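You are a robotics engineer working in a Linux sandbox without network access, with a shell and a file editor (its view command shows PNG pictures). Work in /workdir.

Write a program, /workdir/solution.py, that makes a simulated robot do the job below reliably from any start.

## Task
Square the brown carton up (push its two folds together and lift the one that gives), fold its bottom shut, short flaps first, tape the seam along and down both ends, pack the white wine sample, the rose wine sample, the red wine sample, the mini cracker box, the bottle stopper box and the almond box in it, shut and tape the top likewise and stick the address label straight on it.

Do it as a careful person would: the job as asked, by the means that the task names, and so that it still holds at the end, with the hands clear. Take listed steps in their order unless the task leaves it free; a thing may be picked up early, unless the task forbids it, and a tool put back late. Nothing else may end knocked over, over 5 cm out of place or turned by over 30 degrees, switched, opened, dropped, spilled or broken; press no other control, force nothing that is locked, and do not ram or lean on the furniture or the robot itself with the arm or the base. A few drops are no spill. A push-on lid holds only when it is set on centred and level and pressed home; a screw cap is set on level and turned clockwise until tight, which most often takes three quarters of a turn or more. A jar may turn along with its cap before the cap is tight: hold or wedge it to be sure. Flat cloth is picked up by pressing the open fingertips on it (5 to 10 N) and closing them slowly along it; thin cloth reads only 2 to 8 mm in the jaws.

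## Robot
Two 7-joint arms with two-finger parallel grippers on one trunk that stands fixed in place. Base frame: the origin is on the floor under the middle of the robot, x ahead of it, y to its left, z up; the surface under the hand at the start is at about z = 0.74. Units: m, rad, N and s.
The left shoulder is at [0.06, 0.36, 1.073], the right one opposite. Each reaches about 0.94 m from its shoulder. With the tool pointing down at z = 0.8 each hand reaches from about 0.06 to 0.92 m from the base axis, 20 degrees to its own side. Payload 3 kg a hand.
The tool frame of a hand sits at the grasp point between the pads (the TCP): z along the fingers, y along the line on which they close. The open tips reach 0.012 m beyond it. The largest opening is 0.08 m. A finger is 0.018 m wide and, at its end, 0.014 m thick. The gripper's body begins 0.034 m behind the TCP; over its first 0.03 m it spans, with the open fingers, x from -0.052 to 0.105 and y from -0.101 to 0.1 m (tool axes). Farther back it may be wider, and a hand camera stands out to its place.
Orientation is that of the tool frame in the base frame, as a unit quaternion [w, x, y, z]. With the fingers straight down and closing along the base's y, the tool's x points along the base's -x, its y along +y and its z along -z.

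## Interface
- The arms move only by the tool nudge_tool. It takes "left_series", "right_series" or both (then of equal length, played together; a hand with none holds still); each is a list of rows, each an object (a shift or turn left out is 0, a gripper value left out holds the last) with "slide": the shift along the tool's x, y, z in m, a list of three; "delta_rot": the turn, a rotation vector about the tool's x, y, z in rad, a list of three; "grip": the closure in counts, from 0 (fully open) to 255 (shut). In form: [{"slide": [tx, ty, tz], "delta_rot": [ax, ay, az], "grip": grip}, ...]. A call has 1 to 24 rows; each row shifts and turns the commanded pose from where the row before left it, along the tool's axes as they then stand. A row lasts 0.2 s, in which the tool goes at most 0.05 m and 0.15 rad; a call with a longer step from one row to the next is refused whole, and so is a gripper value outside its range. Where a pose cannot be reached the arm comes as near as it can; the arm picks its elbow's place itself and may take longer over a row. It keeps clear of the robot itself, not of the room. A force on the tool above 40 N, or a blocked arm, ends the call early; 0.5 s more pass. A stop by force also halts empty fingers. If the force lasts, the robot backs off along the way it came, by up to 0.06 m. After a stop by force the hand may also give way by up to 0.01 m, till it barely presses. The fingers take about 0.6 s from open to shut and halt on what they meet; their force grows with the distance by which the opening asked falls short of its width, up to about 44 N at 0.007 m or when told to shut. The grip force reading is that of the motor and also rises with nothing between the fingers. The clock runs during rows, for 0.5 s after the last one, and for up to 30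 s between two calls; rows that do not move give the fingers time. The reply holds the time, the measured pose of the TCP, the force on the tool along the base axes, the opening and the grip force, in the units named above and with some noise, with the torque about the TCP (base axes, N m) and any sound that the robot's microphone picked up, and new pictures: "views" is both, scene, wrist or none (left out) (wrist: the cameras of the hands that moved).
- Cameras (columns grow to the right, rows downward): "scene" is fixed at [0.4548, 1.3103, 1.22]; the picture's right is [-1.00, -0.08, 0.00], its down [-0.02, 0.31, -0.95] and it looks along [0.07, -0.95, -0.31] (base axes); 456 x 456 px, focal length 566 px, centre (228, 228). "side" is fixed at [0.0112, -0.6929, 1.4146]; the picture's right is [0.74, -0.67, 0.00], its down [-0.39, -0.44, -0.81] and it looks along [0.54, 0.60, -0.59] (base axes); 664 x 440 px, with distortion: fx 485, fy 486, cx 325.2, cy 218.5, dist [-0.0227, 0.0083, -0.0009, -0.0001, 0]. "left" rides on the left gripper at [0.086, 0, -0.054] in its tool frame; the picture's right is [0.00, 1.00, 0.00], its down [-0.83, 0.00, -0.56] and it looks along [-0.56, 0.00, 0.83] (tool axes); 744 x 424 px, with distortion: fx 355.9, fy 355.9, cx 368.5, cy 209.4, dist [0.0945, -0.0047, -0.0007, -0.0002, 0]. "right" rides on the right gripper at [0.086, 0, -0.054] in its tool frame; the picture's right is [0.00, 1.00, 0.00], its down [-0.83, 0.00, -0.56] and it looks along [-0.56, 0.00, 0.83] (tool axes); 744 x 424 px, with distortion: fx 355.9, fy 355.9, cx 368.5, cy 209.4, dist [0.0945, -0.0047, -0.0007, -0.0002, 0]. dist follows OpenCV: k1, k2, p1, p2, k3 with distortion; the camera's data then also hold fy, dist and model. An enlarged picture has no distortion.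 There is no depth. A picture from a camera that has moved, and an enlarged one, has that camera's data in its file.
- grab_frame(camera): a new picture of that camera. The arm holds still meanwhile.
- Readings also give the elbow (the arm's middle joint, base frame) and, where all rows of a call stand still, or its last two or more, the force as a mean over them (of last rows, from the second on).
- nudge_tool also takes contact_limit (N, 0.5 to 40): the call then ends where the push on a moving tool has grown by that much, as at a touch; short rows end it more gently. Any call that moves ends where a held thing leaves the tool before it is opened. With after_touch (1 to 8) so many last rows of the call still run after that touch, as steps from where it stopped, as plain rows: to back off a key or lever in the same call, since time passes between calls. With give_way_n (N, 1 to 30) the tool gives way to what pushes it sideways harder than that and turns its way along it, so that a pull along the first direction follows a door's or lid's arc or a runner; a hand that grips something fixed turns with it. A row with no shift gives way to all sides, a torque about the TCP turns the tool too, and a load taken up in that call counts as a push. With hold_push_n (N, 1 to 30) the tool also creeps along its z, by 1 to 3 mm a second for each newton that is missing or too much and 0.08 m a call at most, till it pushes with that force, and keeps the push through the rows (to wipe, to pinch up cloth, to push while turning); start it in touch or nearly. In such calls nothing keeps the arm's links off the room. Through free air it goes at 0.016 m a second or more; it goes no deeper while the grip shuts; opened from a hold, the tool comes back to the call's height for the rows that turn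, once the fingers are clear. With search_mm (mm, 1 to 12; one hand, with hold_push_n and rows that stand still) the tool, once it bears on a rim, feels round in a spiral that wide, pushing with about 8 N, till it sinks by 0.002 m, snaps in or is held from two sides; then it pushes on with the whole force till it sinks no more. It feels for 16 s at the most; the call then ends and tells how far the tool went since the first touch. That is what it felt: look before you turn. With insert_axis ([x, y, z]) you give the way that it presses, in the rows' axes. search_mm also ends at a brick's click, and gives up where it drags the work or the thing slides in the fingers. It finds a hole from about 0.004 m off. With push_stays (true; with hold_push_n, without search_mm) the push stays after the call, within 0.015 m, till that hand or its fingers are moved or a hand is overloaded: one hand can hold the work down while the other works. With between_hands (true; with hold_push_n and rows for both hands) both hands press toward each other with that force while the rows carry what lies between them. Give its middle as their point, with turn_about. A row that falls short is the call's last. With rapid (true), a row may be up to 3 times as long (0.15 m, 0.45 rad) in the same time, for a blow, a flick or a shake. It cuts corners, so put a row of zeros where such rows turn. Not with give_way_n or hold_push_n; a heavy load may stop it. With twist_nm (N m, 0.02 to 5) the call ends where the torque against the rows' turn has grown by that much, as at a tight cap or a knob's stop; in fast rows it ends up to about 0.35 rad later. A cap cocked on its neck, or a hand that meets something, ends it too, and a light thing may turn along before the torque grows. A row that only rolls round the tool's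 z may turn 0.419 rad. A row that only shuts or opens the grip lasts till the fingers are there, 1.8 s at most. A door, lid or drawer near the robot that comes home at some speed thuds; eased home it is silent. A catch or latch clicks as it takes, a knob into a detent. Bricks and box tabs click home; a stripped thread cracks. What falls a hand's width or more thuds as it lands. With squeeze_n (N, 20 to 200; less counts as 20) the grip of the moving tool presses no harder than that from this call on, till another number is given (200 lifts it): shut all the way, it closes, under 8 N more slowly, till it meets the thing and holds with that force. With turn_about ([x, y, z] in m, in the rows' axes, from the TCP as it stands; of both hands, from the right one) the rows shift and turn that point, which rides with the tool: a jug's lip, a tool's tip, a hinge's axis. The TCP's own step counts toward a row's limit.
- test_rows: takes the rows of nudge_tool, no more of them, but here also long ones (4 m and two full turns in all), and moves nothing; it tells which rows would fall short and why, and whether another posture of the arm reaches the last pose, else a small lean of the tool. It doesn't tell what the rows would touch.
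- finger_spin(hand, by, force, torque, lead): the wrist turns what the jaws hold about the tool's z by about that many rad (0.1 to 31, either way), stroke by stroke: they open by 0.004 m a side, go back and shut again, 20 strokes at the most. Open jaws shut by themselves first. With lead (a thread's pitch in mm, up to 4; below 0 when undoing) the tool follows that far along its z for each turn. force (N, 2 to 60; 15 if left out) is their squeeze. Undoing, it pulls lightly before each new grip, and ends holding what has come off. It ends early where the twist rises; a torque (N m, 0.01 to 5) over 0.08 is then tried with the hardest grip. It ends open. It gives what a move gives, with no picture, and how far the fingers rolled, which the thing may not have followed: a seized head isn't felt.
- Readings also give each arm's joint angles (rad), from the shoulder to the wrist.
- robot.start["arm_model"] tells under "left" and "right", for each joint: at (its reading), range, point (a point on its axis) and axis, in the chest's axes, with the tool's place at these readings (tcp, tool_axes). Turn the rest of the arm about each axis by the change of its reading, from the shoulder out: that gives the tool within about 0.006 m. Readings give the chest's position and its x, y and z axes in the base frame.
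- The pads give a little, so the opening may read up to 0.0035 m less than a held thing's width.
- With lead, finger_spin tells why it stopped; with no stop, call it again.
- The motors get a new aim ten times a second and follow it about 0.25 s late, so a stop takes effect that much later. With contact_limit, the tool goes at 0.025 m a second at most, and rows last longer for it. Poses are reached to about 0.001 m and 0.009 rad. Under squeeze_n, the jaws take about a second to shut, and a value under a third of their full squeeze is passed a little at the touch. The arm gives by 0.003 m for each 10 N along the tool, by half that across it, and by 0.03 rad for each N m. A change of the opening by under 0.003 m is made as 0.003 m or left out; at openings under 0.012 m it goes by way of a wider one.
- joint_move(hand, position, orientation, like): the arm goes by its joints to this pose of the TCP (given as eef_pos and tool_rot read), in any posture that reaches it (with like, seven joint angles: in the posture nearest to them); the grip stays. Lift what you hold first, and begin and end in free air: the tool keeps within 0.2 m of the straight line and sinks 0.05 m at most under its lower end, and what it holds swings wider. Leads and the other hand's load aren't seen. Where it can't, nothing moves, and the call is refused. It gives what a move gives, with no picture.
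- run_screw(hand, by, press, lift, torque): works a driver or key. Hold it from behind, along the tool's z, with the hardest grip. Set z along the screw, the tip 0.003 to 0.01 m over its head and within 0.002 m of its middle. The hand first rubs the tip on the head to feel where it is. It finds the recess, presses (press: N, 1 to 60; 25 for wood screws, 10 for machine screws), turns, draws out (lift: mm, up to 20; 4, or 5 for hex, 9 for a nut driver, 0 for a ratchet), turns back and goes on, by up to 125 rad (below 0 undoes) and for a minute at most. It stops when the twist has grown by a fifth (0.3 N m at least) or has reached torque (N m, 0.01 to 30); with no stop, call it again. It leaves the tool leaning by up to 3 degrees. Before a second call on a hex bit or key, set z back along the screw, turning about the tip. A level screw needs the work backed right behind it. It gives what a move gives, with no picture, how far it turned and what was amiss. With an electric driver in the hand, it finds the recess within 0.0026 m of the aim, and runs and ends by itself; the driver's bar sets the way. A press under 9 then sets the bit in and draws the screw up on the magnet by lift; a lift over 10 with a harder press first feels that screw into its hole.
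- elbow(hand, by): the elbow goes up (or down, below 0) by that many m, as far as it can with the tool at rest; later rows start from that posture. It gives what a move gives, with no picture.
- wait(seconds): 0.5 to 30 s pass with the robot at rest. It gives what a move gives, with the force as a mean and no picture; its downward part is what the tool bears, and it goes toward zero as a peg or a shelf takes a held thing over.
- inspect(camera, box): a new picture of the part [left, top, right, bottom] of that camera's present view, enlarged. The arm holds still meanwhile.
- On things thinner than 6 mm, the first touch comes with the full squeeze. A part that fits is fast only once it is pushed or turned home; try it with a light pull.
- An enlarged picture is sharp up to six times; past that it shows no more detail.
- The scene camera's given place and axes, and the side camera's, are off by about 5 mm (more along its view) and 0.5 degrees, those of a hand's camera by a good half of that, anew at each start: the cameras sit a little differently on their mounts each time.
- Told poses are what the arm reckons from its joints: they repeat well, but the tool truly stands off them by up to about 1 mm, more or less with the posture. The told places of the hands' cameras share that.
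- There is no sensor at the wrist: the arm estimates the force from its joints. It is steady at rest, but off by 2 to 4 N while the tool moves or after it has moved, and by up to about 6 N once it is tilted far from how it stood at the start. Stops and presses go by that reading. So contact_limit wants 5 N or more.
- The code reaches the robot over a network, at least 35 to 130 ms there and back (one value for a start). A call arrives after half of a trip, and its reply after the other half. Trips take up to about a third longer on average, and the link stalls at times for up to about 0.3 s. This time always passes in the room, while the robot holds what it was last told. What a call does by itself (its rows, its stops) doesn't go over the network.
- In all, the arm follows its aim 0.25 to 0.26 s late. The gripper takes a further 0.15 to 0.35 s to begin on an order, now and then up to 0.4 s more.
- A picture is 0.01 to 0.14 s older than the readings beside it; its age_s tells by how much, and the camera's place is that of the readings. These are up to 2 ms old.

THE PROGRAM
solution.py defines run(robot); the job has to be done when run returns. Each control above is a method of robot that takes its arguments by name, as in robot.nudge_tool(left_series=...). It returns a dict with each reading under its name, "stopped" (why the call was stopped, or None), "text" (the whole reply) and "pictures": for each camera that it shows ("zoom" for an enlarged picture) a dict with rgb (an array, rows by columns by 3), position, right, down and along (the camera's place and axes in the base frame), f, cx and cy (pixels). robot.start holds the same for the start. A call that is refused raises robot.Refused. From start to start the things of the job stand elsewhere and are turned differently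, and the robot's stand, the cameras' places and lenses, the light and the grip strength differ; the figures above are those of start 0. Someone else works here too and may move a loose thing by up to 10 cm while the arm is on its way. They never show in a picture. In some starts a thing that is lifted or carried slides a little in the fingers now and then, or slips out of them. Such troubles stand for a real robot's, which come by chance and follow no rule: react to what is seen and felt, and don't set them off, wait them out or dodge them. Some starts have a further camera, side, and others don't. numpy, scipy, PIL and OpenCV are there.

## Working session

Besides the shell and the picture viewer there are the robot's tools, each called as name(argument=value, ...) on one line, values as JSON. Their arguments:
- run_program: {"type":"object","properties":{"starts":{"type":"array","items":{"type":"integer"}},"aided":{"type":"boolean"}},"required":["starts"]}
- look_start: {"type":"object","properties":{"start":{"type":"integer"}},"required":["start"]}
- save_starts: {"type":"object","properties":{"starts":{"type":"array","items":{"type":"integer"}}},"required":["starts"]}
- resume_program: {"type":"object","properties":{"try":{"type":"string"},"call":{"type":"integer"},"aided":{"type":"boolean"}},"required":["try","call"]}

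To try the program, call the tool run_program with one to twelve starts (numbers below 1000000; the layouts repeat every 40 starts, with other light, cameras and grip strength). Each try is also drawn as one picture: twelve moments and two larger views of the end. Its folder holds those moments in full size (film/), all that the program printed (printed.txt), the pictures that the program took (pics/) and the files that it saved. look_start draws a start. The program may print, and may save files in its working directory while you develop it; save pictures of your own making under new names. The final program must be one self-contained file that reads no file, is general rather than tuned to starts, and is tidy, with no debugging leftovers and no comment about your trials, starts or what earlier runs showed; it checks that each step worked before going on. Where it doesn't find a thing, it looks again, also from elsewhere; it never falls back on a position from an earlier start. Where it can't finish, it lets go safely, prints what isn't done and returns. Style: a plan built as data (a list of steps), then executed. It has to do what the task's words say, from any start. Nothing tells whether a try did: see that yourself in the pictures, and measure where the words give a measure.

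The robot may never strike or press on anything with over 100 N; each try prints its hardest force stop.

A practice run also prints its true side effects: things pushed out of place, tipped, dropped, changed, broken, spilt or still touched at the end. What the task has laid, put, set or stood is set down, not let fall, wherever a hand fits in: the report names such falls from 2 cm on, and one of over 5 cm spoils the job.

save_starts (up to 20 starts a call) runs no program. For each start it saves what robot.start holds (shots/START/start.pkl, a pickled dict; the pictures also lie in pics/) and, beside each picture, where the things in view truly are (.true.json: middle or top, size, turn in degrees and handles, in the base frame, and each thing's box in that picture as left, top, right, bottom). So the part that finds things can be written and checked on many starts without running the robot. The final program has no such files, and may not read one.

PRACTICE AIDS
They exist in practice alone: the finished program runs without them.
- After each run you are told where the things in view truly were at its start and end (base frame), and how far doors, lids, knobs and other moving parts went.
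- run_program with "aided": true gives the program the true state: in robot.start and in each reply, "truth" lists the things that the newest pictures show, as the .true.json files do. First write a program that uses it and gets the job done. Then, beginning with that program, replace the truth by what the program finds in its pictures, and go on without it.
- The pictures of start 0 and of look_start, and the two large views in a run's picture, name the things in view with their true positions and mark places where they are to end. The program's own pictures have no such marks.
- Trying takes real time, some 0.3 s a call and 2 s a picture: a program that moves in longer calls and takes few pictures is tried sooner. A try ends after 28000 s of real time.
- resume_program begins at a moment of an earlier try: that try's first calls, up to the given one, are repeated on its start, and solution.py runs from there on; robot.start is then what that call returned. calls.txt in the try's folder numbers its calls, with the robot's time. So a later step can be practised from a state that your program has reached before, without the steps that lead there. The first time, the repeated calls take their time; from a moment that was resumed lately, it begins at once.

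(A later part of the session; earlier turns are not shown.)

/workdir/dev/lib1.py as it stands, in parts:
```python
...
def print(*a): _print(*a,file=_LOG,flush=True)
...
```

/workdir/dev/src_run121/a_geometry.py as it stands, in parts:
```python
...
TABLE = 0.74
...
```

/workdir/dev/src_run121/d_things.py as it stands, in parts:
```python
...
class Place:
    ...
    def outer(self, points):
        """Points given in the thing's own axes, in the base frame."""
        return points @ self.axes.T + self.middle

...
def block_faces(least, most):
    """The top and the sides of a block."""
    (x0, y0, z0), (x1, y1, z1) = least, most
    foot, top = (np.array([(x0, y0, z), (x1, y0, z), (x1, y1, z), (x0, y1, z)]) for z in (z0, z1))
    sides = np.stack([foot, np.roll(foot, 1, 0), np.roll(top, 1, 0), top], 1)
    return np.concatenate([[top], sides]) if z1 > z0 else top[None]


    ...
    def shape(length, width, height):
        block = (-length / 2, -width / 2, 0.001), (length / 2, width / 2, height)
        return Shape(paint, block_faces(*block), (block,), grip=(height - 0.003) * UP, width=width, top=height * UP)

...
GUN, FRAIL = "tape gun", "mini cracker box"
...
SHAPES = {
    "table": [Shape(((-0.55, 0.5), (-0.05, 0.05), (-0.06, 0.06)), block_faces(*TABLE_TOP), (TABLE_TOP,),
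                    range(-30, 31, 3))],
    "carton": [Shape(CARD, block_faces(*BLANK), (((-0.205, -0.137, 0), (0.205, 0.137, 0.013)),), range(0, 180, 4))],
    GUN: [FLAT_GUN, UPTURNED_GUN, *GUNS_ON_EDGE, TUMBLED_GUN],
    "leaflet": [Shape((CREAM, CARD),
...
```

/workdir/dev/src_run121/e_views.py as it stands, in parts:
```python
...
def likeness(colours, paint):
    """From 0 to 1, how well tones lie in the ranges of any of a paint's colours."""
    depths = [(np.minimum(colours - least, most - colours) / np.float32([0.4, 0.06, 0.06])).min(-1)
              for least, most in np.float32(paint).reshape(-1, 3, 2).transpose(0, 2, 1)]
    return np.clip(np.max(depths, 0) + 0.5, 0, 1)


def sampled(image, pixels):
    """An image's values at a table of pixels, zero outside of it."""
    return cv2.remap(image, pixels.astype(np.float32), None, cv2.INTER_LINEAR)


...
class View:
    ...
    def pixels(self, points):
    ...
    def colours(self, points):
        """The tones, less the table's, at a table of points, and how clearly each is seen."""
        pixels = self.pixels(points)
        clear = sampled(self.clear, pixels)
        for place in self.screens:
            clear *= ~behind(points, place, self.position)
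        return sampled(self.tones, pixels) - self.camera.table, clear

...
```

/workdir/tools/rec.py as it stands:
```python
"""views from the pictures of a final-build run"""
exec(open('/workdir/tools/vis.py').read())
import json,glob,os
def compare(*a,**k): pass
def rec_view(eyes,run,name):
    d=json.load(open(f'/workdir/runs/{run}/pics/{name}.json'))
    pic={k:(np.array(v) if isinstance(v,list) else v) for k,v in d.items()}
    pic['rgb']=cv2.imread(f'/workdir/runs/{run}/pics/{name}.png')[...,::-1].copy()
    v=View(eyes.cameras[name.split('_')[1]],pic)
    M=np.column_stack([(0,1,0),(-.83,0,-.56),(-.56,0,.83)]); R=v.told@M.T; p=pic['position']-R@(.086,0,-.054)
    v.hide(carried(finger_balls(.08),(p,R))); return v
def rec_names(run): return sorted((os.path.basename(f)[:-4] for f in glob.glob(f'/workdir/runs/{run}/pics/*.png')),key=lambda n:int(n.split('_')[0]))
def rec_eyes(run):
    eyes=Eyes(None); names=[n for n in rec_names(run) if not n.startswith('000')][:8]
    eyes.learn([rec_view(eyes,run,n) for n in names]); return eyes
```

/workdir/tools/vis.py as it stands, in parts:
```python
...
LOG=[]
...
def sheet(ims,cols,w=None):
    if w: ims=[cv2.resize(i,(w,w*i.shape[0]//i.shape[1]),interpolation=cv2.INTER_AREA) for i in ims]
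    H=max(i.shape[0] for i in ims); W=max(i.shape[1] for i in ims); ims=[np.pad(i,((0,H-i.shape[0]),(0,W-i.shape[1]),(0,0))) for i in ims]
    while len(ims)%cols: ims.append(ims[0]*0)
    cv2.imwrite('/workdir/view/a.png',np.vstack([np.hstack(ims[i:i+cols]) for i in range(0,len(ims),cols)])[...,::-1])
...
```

run_program(starts=[30,31,32,33,34,35,36,37,38,39], aided=false)

```text
start 30: the program ran to its end; ended at 1001 s after 496 calls; force stops 0; side effects: none; picture: runs/121_start30/film.png
truly, at the start (base frame, m): brown carton middle [0.511, 0.297, 0.742], turned -65.0 degrees; white wine sample middle [0.332, 0.442, 0.758], turned 18.0 degrees; brown carton inside top [0.47, 0.278, 0.828], turned -65.0 degrees; rose wine sample middle [0.485, 0.514, 0.758], turned 39.0 degrees; red wine sample middle [0.585, 0.623, 0.758], turned 136.0 degrees; mini cracker box middle [0.338, 0.636, 0.757], turned 128.0 degrees; bottle stopper box middle [0.628, 0.516, 0.756], turned -27.0 degrees; almond box middle [0.43, 0.616, 0.755], turned 101.0 degrees; address label middle [0.67, -0.232, 0.815], turned -96.0 degrees; brown carton back bottom flap middle [0.498, 0.104, 0.752], turned to 0.0 degrees (shut 90.0, open 0.0); brown carton right bottom flap middle [0.517, 0.074, 0.745], turned to -0.0 degrees (shut 90.0, open 0.0); brown carton back wall middle [0.583, 0.144, 0.752], turned to 178.0 degrees (shut 90.0, open 0.0); red tape gun middle [0.573, -0.074, 0.769], turned 18.0 degrees; brown carton front bottom flap middle [0.426, 0.258, 0.742], turned to 0.0 degrees (shut 90.0, open 0.0); brown carton left wall middle [0.496, 0.329, 0.749], turned to 2.0 degrees (shut 90.0, open 0.0); brown carton back top flap middle [0.668, 0.184,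 0.752], turned to 0.0 degrees (shut 90.0, open 0.0)
truly, at the end (base frame, m): brown carton middle [0.531, 0.311, 0.792], turned 0.0 degrees; white wine sample middle [0.63, 0.207, 0.765], turned -89.0 degrees; brown carton inside top [0.532, 0.225, 0.748], turned 0.0 degrees; rose wine sample middle [0.434, 0.202, 0.765], turned -90.0 degrees; red wine sample middle [0.594, 0.208, 0.765], turned 91.0 degrees; mini cracker box middle [0.473, 0.205, 0.764], turned -90.0 degrees; bottle stopper box middle [0.536, 0.206, 0.759], turned -90.0 degrees; almond box middle [0.534, 0.206, 0.79], turned -89.0 degrees; address label middle [0.543, 0.182, 0.845], turned -91.0 degrees; brown carton front top flap middle [0.531, 0.268, 0.843], turned to 90.2 degrees (shut 90.0, open 0.0); brown carton left top flap middle [0.453, 0.224, 0.839], turned to 89.9 degrees (shut 90.0, open 0.0); brown carton left wall middle [0.41, 0.224, 0.792], turned to 89.7 degrees (shut 90.0, open 0.0); brown carton back top flap middle [0.533, 0.181, 0.843], turned to 90.2 degrees (shut 90.0, open 0.0); brown carton right top flap middle [0.611, 0.225, 0.839], turned to 89.9 degrees (shut 90.0, open 0.0)
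truly, parts that move: brown carton back bottom flap turns from 90 (shut) to 0 (open) degrees: 0 at the start, -2.9 to 90 on the way, 90 at the end; brown carton right bottom flap turns from 90 (shut) to 0 (open) degrees: -0 at the start, -0.1 to 118.6 on the way, 89.7 at the end; brown carton back wall turns from 90 (shut) to 0 (open) degrees: 178 at the start, 45.4 to 178 on the way, 90.3 at the end; brown carton front bottom flap turns from 90 (shut) to 0 (open) degrees: 0 at the start, -1.4 to 90.3 on the way, 90 at the end; brown carton left wall turns from 90 (shut) to 0 (open) degrees: 2 at the start, 2 to 134.6 on the way, 89.7 at the end; brown carton back top flap turns from 90 (shut) to 0 (open) degrees: 0 at the start, 0 to 90.3 on the way, 90.2 at the end; brown carton left bottom flap turns from 90 (shut) to 0 (open) degrees: 0 at the start, 0 to 121.3 on the way, 89.7 at the end; brown carton left top flap turns from 90 (shut) to 0 (open) degrees: 0 at the start, 0 to 119.1 on the way, 89.9 at the end
The parcel is packed, taped and labelled.

start 31: the program ran to its end; ended at 1035 s after 536 calls; force stops 0; side effects: none; picture: runs/121_start31/film.png
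truly, at the start (base frame, m): brown carton middle [0.575, 0.072, 0.742], turned -82.0 degrees; white wine sample middle [0.47, 0.228, 0.758], turned 22.0 degrees; brown carton inside top [0.531, 0.067, 0.828], turned -82.0 degrees; rose wine sample middle [0.67, 0.27, 0.758], turned -158.0 degrees; red wine sample middle [0.761, 0.019, 0.758], turned -75.0 degrees; mini cracker box middle [0.399, 0.4, 0.757], turned 121.0 degrees; bottle stopper box middle [0.779, 0.323, 0.756], turned 138.0 degrees; almond box middle [0.72, 0.423, 0.755], turned -65.0 degrees; address label middle [0.681, -0.463, 0.815], turned -82.0 degrees; brown carton back bottom flap middle [0.504, -0.108, 0.752], turned to 0.0 degrees (shut 90.0, open 0.0); brown carton right bottom flap middle [0.513, -0.143, 0.745], turned to -0.0 degrees (shut 90.0, open 0.0); brown carton back wall middle [0.597, -0.096, 0.752], turned to 178.0 degrees (shut 90.0, open 0.0); brown carton right wall middle [0.602, -0.131, 0.745], turned to 2.0 degrees (shut 90.0, open 0.0); brown carton back top flap middle [0.69, -0.084, 0.752], turned to 0.0 degrees (shut 90.0, open 0.0); brown carton front bottom flap middle [0.482, 0.06, 0.742], turned to 0.0 degrees (shut 90.0, open 0.0); red tape gun middle [0.644, -0.311, 0.769], turned 8.0 degrees
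truly, at the end (base frame, m): brown carton middle [0.544, 0.28, 0.792], turned 0.0 degrees; white wine sample middle [0.641, 0.175, 0.765], turned -89.0 degrees; brown carton inside top [0.544, 0.193, 0.748], turned 0.0 degrees; rose wine sample middle [0.447, 0.174, 0.765], turned -90.0 degrees; red wine sample middle [0.605, 0.174, 0.765], turned -89.0 degrees; mini cracker box middle [0.486, 0.174, 0.764], turned 90.0 degrees; bottle stopper box middle [0.547, 0.174, 0.759], turned 90.0 degrees; almond box middle [0.544, 0.175, 0.79], turned -90.0 degrees; address label middle [0.555, 0.15, 0.845], turned -88.0 degrees; brown carton front top flap middle [0.544, 0.237, 0.843], turned to 90.2 degrees (shut 90.0, open 0.0); brown carton left top flap middle [0.466, 0.193, 0.839], turned to 89.9 degrees (shut 90.0, open 0.0); brown carton left wall middle [0.422, 0.193, 0.792], turned to 89.8 degrees (shut 90.0, open 0.0); brown carton back top flap middle [0.544, 0.149, 0.843], turned to 90.2 degrees (shut 90.0, open 0.0)
truly, parts that move: brown carton back bottom flap turns from 90 (shut) to 0 (open) degrees: 0 at the start, -2.8 to 90.3 on the way, 90 at the end; brown carton right bottom flap turns from 90 (shut) to 0 (open) degrees: -0 at the start, -0 to 119.1 on the way, 89.7 at the end; brown carton back wall turns from 90 (shut) to 0 (open) degrees: 178 at the start, 45 to 178 on the way, 90.2 at the end; brown carton right wall turns from 90 (shut) to 0 (open) degrees: 2 at the start, 2 to 135 on the way, 89.8 at the end; brown carton back top flap turns from 90 (shut) to 0 (open) degrees: 0 at the start, -0.1 to 90.3 on the way, 90.2 at the end; brown carton front bottom flap turns from 90 (shut) to 0 (open) degrees: 0 at the start, -1.5 to 90.3 on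 the way, 90 at the end; brown carton left wall turns from 90 (shut) to 0 (open) degrees: 2 at the start, 2 to 115.1 on the way, 89.8 at the end; brown carton left top flap turns from 90 (shut) to 0 (open) degrees: 0 at the start, -1.6 to 120.1 on the way, 89.9 at the end
make room: stopped in row 6 (left hand): the held thing left the tool; the commanded pose is now the measured one
The parcel is packed, taped and labelled.

start 32: the program ran to its end; ended at 1202 s after 588 calls; force stops 0; side effects: none; picture: runs/121_start32/film.png
truly, at the start (base frame, m): brown carton middle [0.531, 0.157, 0.742], turned -21.0 degrees; white wine sample middle [0.466, 0.367, 0.758], turned -171.0 degrees; brown carton inside top [0.515, 0.116, 0.828], turned -21.0 degrees; rose wine sample middle [0.587, 0.492, 0.758], turned 169.0 degrees; red wine sample middle [0.805, 0.301, 0.758], turned -15.0 degrees; mini cracker box middle [0.463, 0.468, 0.757], turned 57.0 degrees; bottle stopper box middle [0.748, 0.557, 0.756], turned -147.0 degrees; almond box middle [0.587, 0.34, 0.755], turned 71.0 degrees; address label middle [0.559, -0.439, 0.815], turned -90.0 degrees; red tape gun middle [0.571, -0.184, 0.769], turned 9.0 degrees; brown carton front bottom flap middle [0.497, 0.07, 0.742], turned to 0.0 degrees (shut 90.0, open 0.0); brown carton left bottom flap middle [0.466, 0.086, 0.749], turned to 0.0 degrees (shut 90.0, open 0.0); brown carton back bottom flap middle [0.656, 0.009, 0.752], turned to 0.0 degrees (shut 90.0, open 0.0); brown carton right bottom flap middle [0.69, 0.0, 0.745], turned to -0.0 degrees (shut 90.0, open 0.0); brown carton left wall middle [0.498, 0.17, 0.749], turned to 2.0 degrees (shut 90.0, open 0.0); brown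 carton left top flap middle [0.53, 0.254, 0.749], turned to 0.0 degrees (shut 90.0, open 0.0)
truly, at the end (base frame, m): brown carton middle [0.531, 0.275, 0.792], turned -1.0 degrees; white wine sample middle [0.626, 0.165, 0.765], turned 89.0 degrees; brown carton inside top [0.529, 0.188, 0.748], turned -1.0 degrees; rose wine sample middle [0.431, 0.169, 0.765], turned 89.0 degrees; red wine sample middle [0.59, 0.167, 0.765], turned 89.0 degrees; mini cracker box middle [0.47, 0.168, 0.764], turned -91.0 degrees; bottle stopper box middle [0.532, 0.169, 0.759], turned -91.0 degrees; almond box middle [0.529, 0.169, 0.79], turned 89.0 degrees; address label middle [0.538, 0.144, 0.845], turned -90.0 degrees; brown carton front top flap middle [0.53, 0.231, 0.843], turned to 90.2 degrees (shut 90.0, open 0.0); label feeder middle [0.585, -0.439, 0.777], turned -90.0 degrees; brown carton left top flap middle [0.451, 0.189, 0.839], turned to 89.9 degrees (shut 90.0, open 0.0); brown carton left wall middle [0.408, 0.19, 0.792], turned to 89.8 degrees (shut 90.0, open 0.0); brown carton back top flap middle [0.529, 0.144, 0.843], turned to 90.2 degrees (shut 90.0, open 0.0); brown carton right top flap middle [0.608, 0.186, 0.839], turned to 89.9 degrees (shut 90.0, open 0.0)
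truly, parts that move: brown carton front bottom flap turns from 90 (shut) to 0 (open) degrees: 0 at the start, -1.5 to 90.3 on the way, 90 at the end; brown carton left bottom flap turns from 90 (shut) to 0 (open) degrees: 0 at the start, 0 to 120.7 on the way, 89.7 at the end; brown carton back bottom flap turns from 90 (shut) to 0 (open) degrees: 0 at the start, -2.8 to 90.3 on the way, 90 at the end; brown carton right bottom flap turns from 90 (shut) to 0 (open) degrees: -0 at the start, -0.1 to 118.8 on the way, 89.7 at the end; brown carton left wall turns from 90 (shut) to 0 (open) degrees: 2 at the start, 2 to 113 on the way, 89.8 at the end; brown carton left top flap turns from 90 (shut) to 0 (open) degrees: 0 at the start, -1.4 to 118.3 on the way, 89.9 at the end; brown carton back wall turns from 90 (shut) to 0 (open) degrees: 178 at the start, 45 to 178 on the way, 90.2 at the end; brown carton front top flap turns from 90 (shut) to 0 (open) degrees: 0 at the start, -1.5 to 90.3 on the way, 90.2 at the end
pack the bottle stopper box: stopped in row 21 (left hand): the held thing left the tool; the commanded pose is now the measured one
pack the almond box: stopped in row 6 (left hand): the held thing left the tool; the commanded pose is now the measured one
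The parcel is packed, taped and labelled.

start 33: the program ran to its end; ended at 98 s after 67 calls; force stops 0; side effects: none; picture: runs/121_start33/film.png
truly, at the start (base frame, m): brown carton middle [0.611, 0.226, 0.742], turned -76.0 degrees; white wine sample middle [0.575, 0.401, 0.758], turned 112.0 degrees; brown carton inside top [0.568, 0.216, 0.828], turned -76.0 degrees; rose wine sample middle [0.59, 0.603, 0.758], turned -37.0 degrees; red wine sample middle [0.807, 0.297, 0.758], turned -25.0 degrees; mini cracker box middle [0.714, 0.56, 0.757], turned -111.0 degrees; bottle stopper box middle [0.451, 0.555, 0.756], turned 144.0 degrees; almond box middle [0.781, 0.461, 0.755], turned -139.0 degrees; address label middle [0.775, -0.295, 0.815], turned -76.0 degrees; brown carton back bottom flap middle [0.56, 0.039, 0.752], turned to 0.0 degrees (shut 90.0, open 0.0); brown carton right bottom flap middle [0.572, 0.006, 0.745], turned to -0.0 degrees (shut 90.0, open 0.0); brown carton back wall middle [0.651, 0.061, 0.752], turned to 178.0 degrees (shut 90.0, open 0.0); brown carton right wall middle [0.66, 0.027, 0.745], turned to 2.0 degrees (shut 90.0, open 0.0); brown carton front bottom flap middle [0.52, 0.204, 0.742], turned to 0.0 degrees (shut 90.0, open 0.0); brown carton back top flap middle [0.743, 0.084, 0.752], turned to 0.0 degrees (shut 90.0, open 0.0); brown carton left bottom flap middle [0.515, 0.239, 0.749], turned to 0.0 degrees (shut 90.0, open 0.0)
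truly, at the end (base frame, m): brown carton middle [0.611, 0.226, 0.742], turned -76.0 degrees; white wine sample middle [0.575, 0.401, 0.758], turned 112.0 degrees; brown carton inside top [0.568, 0.216, 0.828], turned -76.0 degrees; rose wine sample middle [0.59, 0.603, 0.758], turned -37.0 degrees; red wine sample middle [0.807, 0.297, 0.758], turned -25.0 degrees; mini cracker box middle [0.714, 0.56, 0.757], turned -111.0 degrees; bottle stopper box middle [0.451, 0.555, 0.756], turned 144.0 degrees; almond box middle [0.781, 0.461, 0.755], turned -139.0 degrees; address label middle [0.775, -0.295, 0.815], turned -76.0 degrees
truly, parts that move: brown carton back bottom flap turns from 90 (shut) to 0 (open) degrees: 0 at the start, 0 to 0 on the way, 0 at the end; brown carton right bottom flap turns from 90 (shut) to 0 (open) degrees: -0 at the start, -0 to -0 on the way, -0 at the end; brown carton back wall turns from 90 (shut) to 0 (open) degrees: 178 at the start, 178 to 178 on the way, 178 at the end; brown carton right wall turns from 90 (shut) to 0 (open) degrees: 2 at the start, 2 to 2 on the way, 2 at the end; brown carton front bottom flap turns from 90 (shut) to 0 (open) degrees: 0 at the start, 0 to 0 on the way, 0 at the end; brown carton back top flap turns from 90 (shut) to 0 (open) degrees: 0 at the start, 0 to 0 on the way, 0 at the end; brown carton left bottom flap turns from 90 (shut) to 0 (open) degrees: 0 at the start, 0 to 0 on the way, 0 at the end; brown carton left top flap turns from 90 (shut) to 0 (open) degrees: 0 at the start, 0 to 0 on the way, 0 at the end
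make room: there is no room to work in
make room: there is no room to work in
make room: there is no room to work in
make room: there is no room to work in
make room: there is no room to work in
make room: there is no room to work in
make room: there is no room to work in
Not done: make room; square the carton up; stand the carton bottom up; fold the bottom shut; tape the bottom; lay the tape gun aside; turn the box over; pack the white wine sample; pack the rose wine sample; pack the red wine sample; pack the mini cracker box; pack the bottle stopper box; pack the almond box; fold the top shut; tape the top; put the tape gun back; stick the label on; press the label down; take the hands clear

start 34: the program ran to its end; ended at 1232 s after 633 calls; force stops 0; side effects: none; picture: runs/121_start34/film.png
truly, at the start (base frame, m): brown carton middle [0.508, 0.11, 0.742], turned -67.0 degrees; white wine sample middle [0.383, 0.329, 0.758], turned 121.0 degrees; brown carton inside top [0.467, 0.092, 0.828], turned -67.0 degrees; rose wine sample middle [0.515, 0.386, 0.758], turned 150.0 degrees; red wine sample middle [0.793, 0.207, 0.758], turned 179.0 degrees; mini cracker box middle [0.438, 0.512, 0.757], turned 80.0 degrees; bottle stopper box middle [0.661, 0.456, 0.756], turned 57.0 degrees; almond box middle [0.655, 0.349, 0.755], turned -44.0 degrees; address label middle [0.695, -0.396, 0.815], turned -96.0 degrees; brown carton back top flap middle [0.66, -0.011, 0.752], turned to 0.0 degrees (shut 90.0, open 0.0); brown carton back wall middle [0.573, -0.047, 0.752], turned to 178.0 degrees (shut 90.0, open 0.0); brown carton right wall middle [0.587, -0.08, 0.745], turned to 2.0 degrees (shut 90.0, open 0.0); brown carton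 front top flap middle [0.595, 0.146, 0.742], turned to 0.0 degrees (shut 90.0, open 0.0); brown carton back bottom flap middle [0.487, -0.083, 0.752], turned to 0.0 degrees (shut 90.0, open 0.0); brown carton left top flap middle [0.577, 0.177, 0.749], turned to 0.0 degrees (shut 90.0, open 0.0); brown carton left wall middle [0.494, 0.142, 0.749], turned to 2.0 degrees (shut 90.0, open 0.0)
truly, at the end (base frame, m): brown carton middle [0.536, 0.258, 0.792], turned 0.0 degrees; white wine sample middle [0.635, 0.153, 0.765], turned 91.0 degrees; brown carton inside top [0.536, 0.171, 0.748], turned 0.0 degrees; rose wine sample middle [0.441, 0.149, 0.765], turned 91.0 degrees; red wine sample middle [0.598, 0.152, 0.765], turned 91.0 degrees; mini cracker box middle [0.48, 0.151, 0.764], turned -89.0 degrees; bottle stopper box middle [0.54, 0.152, 0.759], turned -90.0 degrees; almond box middle [0.538, 0.151, 0.79], turned -90.0 degrees; address label middle [0.547, 0.13, 0.845], turned -89.0 degrees; brown carton front top flap middle [0.536, 0.215, 0.843], turned to 90.2 degrees (shut 90.0, open 0.0); brown carton left top flap middle [0.458, 0.171, 0.839], turned to 89.9 degrees (shut 90.0, open 0.0)
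truly, parts that move: brown carton back top flap turns from 90 (shut) to 0 (open) degrees: 0 at the start, -0.1 to 90.3 on the way, 90.2 at the end; brown carton back wall turns from 90 (shut) to 0 (open) degrees: 178 at the start, 45.1 to 178 on the way, 90.6 at the end; brown carton right wall turns from 90 (shut) to 0 (open) degrees: 2 at the start, 2 to 134.9 on the way, 89.4 at the end; brown carton front top flap turns from 90 (shut) to 0 (open) degrees: 0 at the start, -1.5 to 90.3 on the way, 90.2 at the end; brown carton back bottom flap turns from 90 (shut) to 0 (open) degrees: 0 at the start, -2.7 to 90.3 on the way, 90 at the end; brown carton left top flap turns from 90 (shut) to 0 (open) degrees: 0 at the start, 0 to 119.5 on the way, 89.9 at the end; brown carton left wall turns from 90 (shut) to 0 (open) degrees: 2 at the start, 2 to 112.9 on the way, 89.4 at the end; brown carton right bottom flap turns from 90 (shut) to 0 (open) degrees: -0 at the start, -0 to 119 on the way, 89.7 at the end
tape the bottom: the tape gun has slid in the hand
tape the bottom: stopped in row 22 (right hand): the held thing left the tool; the commanded pose is now the measured one
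pack the almond box: stopped in row 6 (left hand): the held thing left the tool; the commanded pose is now the measured one
The parcel is packed, taped and labelled.

start 35: the program ran to its end; ended at 242 s after 191 calls; force stops 0; side effects: none; picture: runs/121_start35/film.png
truly, at the start (base frame, m): brown carton middle [0.572, -0.045, 0.742], turned -87.0 degrees; white wine sample middle [0.621, 0.193, 0.758], turned 141.0 degrees; brown carton inside top [0.528, -0.048, 0.828], turned -87.0 degrees; rose wine sample middle [0.402, 0.02, 0.758], turned 82.0 degrees; red wine sample middle [0.873, 0.085, 0.758], turned 31.0 degrees; mini cracker box middle [0.592, 0.314, 0.757], turned 75.0 degrees; bottle stopper box middle [0.813, -0.053, 0.756], turned -151.0 degrees; almond box middle [0.746, 0.098, 0.755], turned 10.0 degrees; address label middle [0.482, -0.664, 0.815], turned -127.0 degrees; brown carton right wall middle [0.584, -0.25, 0.745], turned to 2.0 degrees (shut 90.0, open 0.0); brown carton back wall middle [0.582, -0.215, 0.752], turned to 178.0 degrees (shut 90.0, open 0.0); brown carton right bottom flap middle [0.494, -0.255, 0.745], turned to -0.0 degrees (shut 90.0, open 0.0); brown carton back bottom flap middle [0.489, -0.22, 0.752], turned to 0.0 degrees (shut 90.0, open 0.0); red tape gun middle [0.505, -0.472, 0.769], turned -17.0 degrees; brown carton right top flap middle [0.674, -0.245, 0.745], turned to -0.0 degrees (shut 90.0, open 0.0); brown carton back top flap middle [0.676, -0.209, 0.752], turned to 0.0 degrees (shut 90.0, open 0.0)
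truly, at the end (base frame, m): white wine sample middle [0.621, 0.193, 0.758], turned 141.0 degrees; brown carton inside top [0.528, -0.048, 0.828], turned -87.0 degrees; rose wine sample middle [0.402, 0.02, 0.758], turned 82.0 degrees; red wine sample middle [0.873, 0.085, 0.758], turned 31.0 degrees; mini cracker box middle [0.592, 0.314, 0.757], turned 75.0 degrees; bottle stopper box middle [0.813, -0.053, 0.756], turned -151.0 degrees; almond box middle [0.746, 0.098, 0.755], turned 10.0 degrees; address label middle [0.482, -0.664, 0.815], turned -127.0 degrees; red tape gun middle [0.505, -0.472, 0.769], turned -17.0 degrees; label feeder middle [0.503, -0.68, 0.777], turned -127.0 degrees
truly, parts that move: brown carton right wall turns from 90 (shut) to 0 (open) degrees: 2 at the start, 2 to 2 on the way, 2 at the end; brown carton back wall turns from 90 (shut) to 0 (open) degrees: 178 at the start, 178 to 178 on the way, 178 at the end; brown carton right bottom flap turns from 90 (shut) to 0 (open) degrees: -0 at the start, -0 to -0 on the way, -0 at the end; brown carton back bottom flap turns from 90 (shut) to 0 (open) degrees: 0 at the start, 0 to 0 on the way, 0 at the end; brown carton right top flap turns from 90 (shut) to 0 (open) degrees: -0 at the start, -0 to -0 on the way, -0 at the end; brown carton back top flap turns from 90 (shut) to 0 (open) degrees: 0 at the start, 0 to 0 on the way, 0 at the end; brown carton front bottom flap turns from 90 (shut) to 0 (open) degrees: 0 at the start, 0 to 0 on the way, 0 at the end
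look round: the table is not to be seen
look round: the table is not to be seen
look round: the table is not to be seen
look round: the table is not to be seen
Not done: look round; make room; square the carton up; stand the carton bottom up; fold the bottom shut; tape the bottom; lay the tape gun aside; turn the box over; pack the white wine sample; pack the rose wine sample; pack the red wine sample; pack the mini cracker box; pack the bottle stopper box; pack the almond box; fold the top shut; tape the top; put the tape gun back; stick the label on; press the label down; take the hands clear

start 36: the program ran to its end; ended at 1111 s after 554 calls; force stops 0; side effects: none; picture: runs/121_start36/film.png
truly, at the start (base frame, m): brown carton middle [0.546, 0.216, 0.742], turned -78.0 degrees; white wine sample middle [0.718, 0.265, 0.758], turned -57.0 degrees; brown carton inside top [0.502, 0.207, 0.828], turned -78.0 degrees; rose wine sample middle [0.83, 0.382, 0.758], turned 58.0 degrees; red wine sample middle [0.798, 0.098, 0.758], turned 94.0 degrees; mini cracker box middle [0.506, 0.399, 0.757], turned -20.0 degrees; bottle stopper box middle [0.662, 0.431, 0.756], turned -65.0 degrees; almond box middle [0.868, 0.248, 0.755], turned -125.0 degrees; address label middle [0.482, -0.449, 0.815], turned -80.0 degrees; brown carton left wall middle [0.539, 0.25, 0.749], turned to 2.0 degrees (shut 90.0, open 0.0); brown carton left bottom flap middle [0.451, 0.232, 0.749], turned to 0.0 degrees (shut 90.0, open 0.0); brown carton right wall middle [0.588, 0.015, 0.745], turned to 2.0 degrees (shut 90.0, open 0.0); brown carton right bottom flap middle [0.5, -0.003, 0.745], turned to -0.0 degrees (shut 90.0, open 0.0); brown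 carton left top flap middle [0.627, 0.269, 0.749], turned to 0.0 degrees (shut 90.0, open 0.0); brown carton back wall middle [0.581, 0.05, 0.752], turned to 178.0 degrees (shut 90.0, open 0.0); brown carton back bottom flap middle [0.489, 0.03, 0.752], turned to 0.0 degrees (shut 90.0, open 0.0)
truly, at the end (base frame, m): brown carton middle [0.571, 0.231, 0.792], turned -1.0 degrees; white wine sample middle [0.666, 0.124, 0.765], turned -91.0 degrees; brown carton inside top [0.569, 0.144, 0.748], turned -1.0 degrees; rose wine sample middle [0.47, 0.127, 0.765], turned -91.0 degrees; red wine sample middle [0.63, 0.124, 0.765], turned 89.0 degrees; mini cracker box middle [0.509, 0.127, 0.764], turned -91.0 degrees; bottle stopper box middle [0.572, 0.125, 0.759], turned -91.0 degrees; almond box middle [0.569, 0.124, 0.79], turned -91.0 degrees; address label middle [0.58, 0.101, 0.845], turned -91.0 degrees; label feeder middle [0.507, -0.445, 0.777], turned -80.0 degrees; brown carton front top flap middle [0.57, 0.187, 0.843], turned to 90.2 degrees (shut 90.0, open 0.0); brown carton left top flap middle [0.491, 0.145, 0.839], turned to 89.9 degrees (shut 90.0, open 0.0)
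truly, parts that move: brown carton left wall turns from 90 (shut) to 0 (open) degrees: 2 at the start, 2 to 113.6 on the way, 89.9 at the end; brown carton left bottom flap turns from 90 (shut) to 0 (open) degrees: 0 at the start, 0 to 120.6 on the way, 89.7 at the end; brown carton right wall turns from 90 (shut) to 0 (open) degrees: 2 at the start, 2 to 134.7 on the way, 89.9 at the end; brown carton right bottom flap turns from 90 (shut) to 0 (open) degrees: -0 at the start, -0 to 118.4 on the way, 89.7 at the end; brown carton left top flap turns from 90 (shut) to 0 (open) degrees: 0 at the start, -1.5 to 119.4 on the way, 89.9 at the end; brown carton back wall turns from 90 (shut) to 0 (open) degrees: 178 at the start, 45.3 to 178 on the way, 90.1 at the end; brown carton back bottom flap turns from 90 (shut) to 0 (open) degrees: 0 at the start, -2.8 to 90.3 on the way, 90 at the end; brown carton right top flap turns from 90 (shut) to 0 (open) degrees: -0 at the start, -0 to 120.4 on the way, 89.9 at the end
The parcel is packed, taped and labelled.

start 37: the program crashed; ended at 21 s after 17 calls; force stops 0; side effects: none; picture: runs/121_start37/film.png
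truly, at the start (base frame, m): brown carton middle [0.644, 0.174, 0.742], turned -78.0 degrees; white wine sample middle [0.518, 0.307, 0.758], turned 28.0 degrees; brown carton inside top [0.6, 0.164, 0.828], turned -78.0 degrees; rose wine sample middle [0.69, 0.555, 0.758], turned -41.0 degrees; red wine sample middle [0.724, 0.384, 0.758], turned 176.0 degrees; mini cracker box middle [0.456, 0.466, 0.757], turned 34.0 degrees; bottle stopper box middle [0.877, 0.348, 0.756], turned 19.0 degrees; almond box middle [0.849, 0.448, 0.755], turned -56.0 degrees; address label middle [0.794, -0.351, 0.815], turned -78.0 degrees; brown carton back bottom flap middle [0.588, -0.012, 0.752], turned to 0.0 degrees (shut 90.0, open 0.0); brown carton right bottom flap middle [0.6, -0.046, 0.745], turned to -0.0 degrees (shut 90.0, open 0.0); brown carton back wall middle [0.68, 0.008, 0.752], turned to 178.0 degrees (shut 90.0, open 0.0); brown carton right wall middle [0.687, -0.027, 0.745], turned to 2.0 degrees (shut 90.0, open 0.0); brown carton front bottom flap middle [0.552, 0.154, 0.742], turned to 0.0 degrees (shut 90.0, open 0.0); brown carton left bottom flap middle [0.548, 0.189, 0.749], turned to 0.0 degrees (shut 90.0, open 0.0); brown carton left wall middle [0.636, 0.208, 0.749], turned to 2.0 degrees (shut 90.0, open 0.0)
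truly, at the end (base frame, m): brown carton middle [0.644, 0.174, 0.742], turned -78.0 degrees; white wine sample middle [0.518, 0.307, 0.758], turned 28.0 degrees; brown carton inside top [0.6, 0.164, 0.828], turned -78.0 degrees; rose wine sample middle [0.69, 0.555, 0.758], turned -41.0 degrees; red wine sample middle [0.724, 0.384, 0.758], turned 176.0 degrees; mini cracker box middle [0.456, 0.466, 0.757], turned 34.0 degrees; bottle stopper box middle [0.877, 0.348, 0.756], turned 19.0 degrees; almond box middle [0.849, 0.448, 0.755], turned -56.0 degrees; address label middle [0.794, -0.351, 0.815], turned -78.0 degrees
truly, parts that move: brown carton back bottom flap turns from 90 (shut) to 0 (open) degrees: 0 at the start, 0 to 0 on the way, 0 at the end; brown carton right bottom flap turns from 90 (shut) to 0 (open) degrees: -0 at the start, -0 to -0 on the way, -0 at the end; brown carton back wall turns from 90 (shut) to 0 (open) degrees: 178 at the start, 178 to 178 on the way, 178 at the end; brown carton right wall turns from 90 (shut) to 0 (open) degrees: 2 at the start, 2 to 2 on the way, 2 at the end; brown carton front bottom flap turns from 90 (shut) to 0 (open) degrees: 0 at the start, 0 to 0 on the way, 0 at the end; brown carton left bottom flap turns from 90 (shut) to 0 (open) degrees: 0 at the start, 0 to 0 on the way, 0 at the end; brown carton left wall turns from 90 (shut) to 0 (open) degrees: 2 at the start, 2 to 2 on the way, 2 at the end; brown carton left top flap turns from 90 (shut) to 0 (open) degrees: 0 at the start, 0 to 0 on the way, 0 at the end
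Traceback (most recent call last):
  File "solution.py", line 2452, in run
    if carry_out(job, step):
       ~~~~~~~~~^^^^^^^^^^^
  File "solution.py", line 2440, in carry_out
    step.action(job, *step.arguments)
    ~~~~~~~~~~~^^^^^^^^^^^^^^^^^^^^^^
  File "solution.py", line 2329, in make_room
    choose_places(job)
    ~~~~~~~~~~~~~^^^^^
  File "solution.py", line 2250, in choose_places
    job.spot = best_place(job, spots, boxing_stage,
               ~~~~~~~~~~^^^^^^^^^^^^^^^^^^^^^^^^^^
  File "solution.py", line 2228, in best_place
    balls = stage_at(Place(TABLE * UP, 0, places[0].shape)).balls()
                                          ~~~~~~^^^
IndexError: list index out of range

start 38: the program ran to its end; ended at 972 s after 478 calls; force stops 0; side effects: none; picture: runs/121_start38/film.png
truly, at the start (base frame, m): brown carton middle [0.582, 0.199, 0.742], turned -91.0 degrees; white wine sample middle [0.439, 0.383, 0.758], turned -72.0 degrees; brown carton inside top [0.538, 0.2, 0.828], turned -91.0 degrees; rose wine sample middle [0.545, 0.568, 0.758], turned 5.0 degrees; red wine sample middle [0.744, 0.476, 0.758], turned -180.0 degrees; mini cracker box middle [0.543, 0.37, 0.757], turned 38.0 degrees; bottle stopper box middle [0.574, 0.489, 0.756], turned 98.0 degrees; almond box middle [0.785, 0.299, 0.755], turned -147.0 degrees; address label middle [0.612, -0.346, 0.815], turned -91.0 degrees; brown carton back bottom flap middle [0.487, 0.03, 0.752], turned to 0.0 degrees (shut 90.0, open 0.0); brown carton back wall middle [0.581, 0.029, 0.752], turned to 178.0 degrees (shut 90.0, open 0.0); brown carton right bottom flap middle [0.49, -0.005, 0.745], turned to -0.0 degrees (shut 90.0, open 0.0); brown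 carton right wall middle [0.58, -0.006, 0.745], turned to 2.0 degrees (shut 90.0, open 0.0); brown carton back top flap middle [0.675, 0.028, 0.752], turned to 0.0 degrees (shut 90.0, open 0.0); brown carton front bottom flap middle [0.489, 0.2, 0.742], turned to 0.0 degrees (shut 90.0, open 0.0); red tape gun middle [0.597, -0.191, 0.769], turned -1.0 degrees
truly, at the end (base frame, m): brown carton middle [0.571, 0.251, 0.792], turned 0.0 degrees; white wine sample middle [0.668, 0.145, 0.765], turned 91.0 degrees; brown carton inside top [0.572, 0.164, 0.748], turned 0.0 degrees; rose wine sample middle [0.473, 0.142, 0.765], turned -89.0 degrees; red wine sample middle [0.632, 0.147, 0.765], turned 91.0 degrees; mini cracker box middle [0.512, 0.145, 0.764], turned -89.0 degrees; bottle stopper box middle [0.574, 0.146, 0.759], turned -93.0 degrees; almond box middle [0.572, 0.144, 0.79], turned -90.0 degrees; address label middle [0.582, 0.122, 0.845], turned -89.0 degrees; brown carton front top flap middle [0.571, 0.208, 0.843], turned to 90.2 degrees (shut 90.0, open 0.0); brown carton left top flap middle [0.493, 0.164, 0.839], turned to 89.9 degrees (shut 90.0, open 0.0); label feeder middle [0.638, -0.346, 0.777], turned -91.0 degrees
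truly, parts that move: brown carton back bottom flap turns from 90 (shut) to 0 (open) degrees: 0 at the start, -2.8 to 90.3 on the way, 90 at the end; brown carton back wall turns from 90 (shut) to 0 (open) degrees: 178 at the start, 45.5 to 178 on the way, 90.1 at the end; brown carton right bottom flap turns from 90 (shut) to 0 (open) degrees: -0 at the start, -0 to 119.3 on the way, 89.7 at the end; brown carton right wall turns from 90 (shut) to 0 (open) degrees: 2 at the start, 2 to 134.5 on the way, 89.9 at the end; brown carton back top flap turns from 90 (shut) to 0 (open) degrees: 0 at the start, 0 to 90.3 on the way, 90.2 at the end; brown carton front bottom flap turns from 90 (shut) to 0 (open) degrees: 0 at the start, -1.4 to 90.3 on the way, 90 at the end; brown carton left wall turns from 90 (shut) to 0 (open) degrees: 2 at the start, 2 to 113.7 on the way, 89.9 at the end; brown carton left top flap turns from 90 (shut) to 0 (open) degrees: 0 at the start, -1.4 to 121 on the way, 89.9 at the end
The parcel is packed, taped and labelled.

start 39: the program ran to its end; ended at 1231 s after 613 calls; force stops 0; side effects: none; picture: runs/121_start39/film.png
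truly, at the start (base frame, m): brown carton middle [0.541, -0.032, 0.742], turned -68.0 degrees; white wine sample middle [0.37, 0.363, 0.758], turned -54.0 degrees; brown carton inside top [0.5, -0.049, 0.828], turned -68.0 degrees; rose wine sample middle [0.712, 0.139, 0.758], turned -27.0 degrees; red wine sample middle [0.503, 0.168, 0.758], turned -176.0 degrees; mini cracker box middle [0.359, 0.167, 0.757], turned 147.0 degrees; bottle stopper box middle [0.487, 0.242, 0.756], turned 53.0 degrees; almond box middle [0.646, 0.256, 0.755], turned -161.0 degrees; address label middle [0.753, -0.542, 0.815], turned -110.0 degrees; brown carton back bottom flap middle [0.518, -0.225, 0.752], turned to 0.0 degrees (shut 90.0, open 0.0); brown carton back wall middle [0.605, -0.19, 0.752], turned to 178.0 degrees (shut 90.0, open 0.0); brown carton right bottom flap middle [0.534, -0.256, 0.745], turned to -0.0 degrees (shut 90.0, open 0.0); brown carton back top flap middle [0.692, -0.155, 0.752], turned to 0.0 degrees (shut 90.0, open 0.0); red tape gun middle [0.638, -0.371, 0.769], turned -2.0 degrees; brown carton front bottom flap middle [0.454, -0.067, 0.742], turned to 0.0 degrees (shut 90.0, open 0.0); brown carton left bottom flap middle [0.445, -0.033, 0.749], turned to 0.0 degrees (shut 90.0, open 0.0)
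truly, at the end (base frame, m): brown carton middle [0.526, 0.273, 0.792], turned 0.0 degrees; white wine sample middle [0.625, 0.168, 0.765], turned -89.0 degrees; brown carton inside top [0.526, 0.186, 0.748], turned 0.0 degrees; rose wine sample middle [0.429, 0.165, 0.765], turned 90.0 degrees; red wine sample middle [0.589, 0.168, 0.765], turned 91.0 degrees; mini cracker box middle [0.468, 0.164, 0.764], turned 90.0 degrees; bottle stopper box middle [0.53, 0.167, 0.759], turned 91.0 degrees; almond box middle [0.528, 0.167, 0.79], turned -89.0 degrees; address label middle [0.538, 0.142, 0.845], turned -89.0 degrees; brown carton front top flap middle [0.526, 0.229, 0.843], turned to 90.2 degrees (shut 90.0, open 0.0); brown carton left top flap middle [0.448, 0.185, 0.839], turned to 89.9 degrees (shut 90.0, open 0.0); brown carton left wall middle [0.405, 0.185, 0.792], turned to 89.8 degrees (shut 90.0, open 0.0); brown carton right top flap middle [0.605, 0.186, 0.839], turned to 89.9 degrees (shut 90.0, open 0.0); brown carton back top flap middle [0.527, 0.142, 0.843], turned to 90.2 degrees (shut 90.0, open 0.0)
truly, parts that move: brown carton back bottom flap turns from 90 (shut) to 0 (open) degrees: 0 at the start, -2.8 to 90.3 on the way, 90 at the end; brown carton back wall turns from 90 (shut) to 0 (open) degrees: 178 at the start, 45 to 178 on the way, 90.2 at the end; brown carton right bottom flap turns from 90 (shut) to 0 (open) degrees: -0 at the start, -0 to 119.9 on the way, 89.7 at the end; brown carton back top flap turns from 90 (shut) to 0 (open) degrees: 0 at the start, 0 to 90.3 on the way, 90.2 at the end; brown carton front bottom flap turns from 90 (shut) to 0 (open) degrees: 0 at the start, -1.5 to 90.3 on the way, 90 at the end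; brown carton left bottom flap turns from 90 (shut) to 0 (open) degrees: 0 at the start, 0 to 121.4 on the way, 89.7 at the end; brown carton right wall turns from 90 (shut) to 0 (open) degrees: 2 at the start, 2 to 135 on the way, 89.8 at the end; brown carton right top flap turns from 90 (shut) to 0 (open) degrees: -0 at the start, -0 to 121.1 on the way, 89.9 at the end
The parcel is packed, taped and labelled.
```

```bash
cd /workdir; cat > /tmp/g3.py <<'EOF'
exec(open('/workdir/tools/rec.py').read())
ims=[]
for s in (33,35,37):
    run=f'121_start{s}'; LOG.clear(); eyes=rec_eyes(run)
    print(s,[(l[1],l[2]) for l in LOG if 'find' in l[0]])
    print({k:(v.middle[:2],round(v.yaw,1)) for k,v in eyes.places.items() if k in('table','leaflet','label',GUN,'carton')},{h:c.table for h,c in eyes.cameras.items()})
    views=[rec_view(eyes,run,n) for n in [n for n in rec_names(run) if not n.startswith('000')][:8]]
    x,y=np.meshgrid(np.arange(1.5,0.1,-.005),np.arange(1,-1,-.005),indexing='ij'); P=np.stack([x,y,x*0+TABLE],-1)
    w=[sampled(v.clear,v.pixels(P)) for v in views]
    im=(sum(sampled(v.picture['rgb'].astype(np.float32),v.pixels(P))*k[...,None] for v,k in zip(views,w))/(sum(w)[...,None]+1e-3)).astype(np.uint8)
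    li=(sum(likeness(v.colours(P)[0],SHAPES['table'][0].paint)*k for v,k in zip(views,w))/(sum(w)+1e-3)*255).astype(np.uint8)
    for n,p in eyes.places.items():
        a,b=p.shape.blocks[0]; c=p.outer(block_faces(a,b)[0]); cv2.polylines(im,[np.int32(np.c_[(1-c[:,1])/.005,(1.5-c[:,0])/.005])],True,(0,255,255))
    ims+=[im,np.repeat(li[...,None],3,2)]
sheet(ims[::2]+ims[1::2],3)
EOF
python3 /tmp/g3.py
```

```text
33 [('table', '0.31 0.99'), ('carton', '0.89 0.80'), ('tape gun', '0.60 0.58'), ('leaflet', '0.36 0.75'), ('label', '0.72 0.61'), ('mini cracker box', '0.82 0.84'), ('white wine sample', '0.73 0.83'), ('red wine sample', '0.56 0.84'), ('rose wine sample', '0.61 0.98'), ('almond box', '0.71 0.97'), ('bottle stopper box', '0.66 0.83')]
{'table': (array([0.839, 0.176]), np.float64(13.8)), 'carton': (array([0.631, 0.145]), np.float64(-76.0)), 'leaflet': (array([0.981, 0.212]), np.float64(14.1)), 'label': (array([ 0.775, -0.294]), np.float64(13.8))} {'left': array([ 4.978, -0.053, -0.068], dtype=float32), 'right': array([ 4.847, -0.108, -0.1  ], dtype=float32)}
35 [('table', '0.08 0.13'), ('carton', '0.89 0.91'), ('tape gun', '0.67 0.90'), ('leaflet', '0.16 0.17'), ('label', '0.39 0.42'), ('mini cracker box', '0.82 0.92'), ('white wine sample', '0.60 0.88'), ('red wine sample', '0.50 0.91'), ('rose wine sample', '0.34 0.56'), ('almond box', '0.56 0.84'), ('bottle stopper box', '0.72 0.69')]
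{'carton': (array([ 0.578, -0.13 ]), np.float64(-86.5)), 'tape gun': (array([ 0.505, -0.471]), np.float64(-17.4)), 'label': (array([0.302, 0.327]), np.float64(90.1))} {'left': array([ 4.807, -0.009,  0.004], dtype=float32), 'right': array([5.169, 0.033, 0.068], dtype=float32)}
37 [('table', '0.35 1.00'), ('carton', '0.90 0.93'), ('tape gun', '0.65 0.97'), ('leaflet', '0.28 0.92'), ('label', '0.84 0.99'), ('mini cracker box', '0.59 0.65'), ('white wine sample', '0.64 0.82'), ('red wine sample', '0.59 0.75'), ('rose wine sample', '0.62 0.74'), ('almond box', '0.62 0.91'), ('bottle stopper box', '0.58 0.58')]
{'table': (array([0.871, 0.116]), np.float64(12.3)), 'carton': (array([0.662, 0.09 ]), np.float64(-77.3)), 'tape gun': (array([ 0.745, -0.203]), np.float64(12.3)), 'leaflet': (array([1.014, 0.148]), np.float64(12.4)), 'label': (array([ 0.793, -0.352]), np.float64(12.2))} {'left': array([ 4.669, -0.046, -0.032], dtype=float32), 'right': array([ 4.78 , -0.019, -0.028], dtype=float32)}
```

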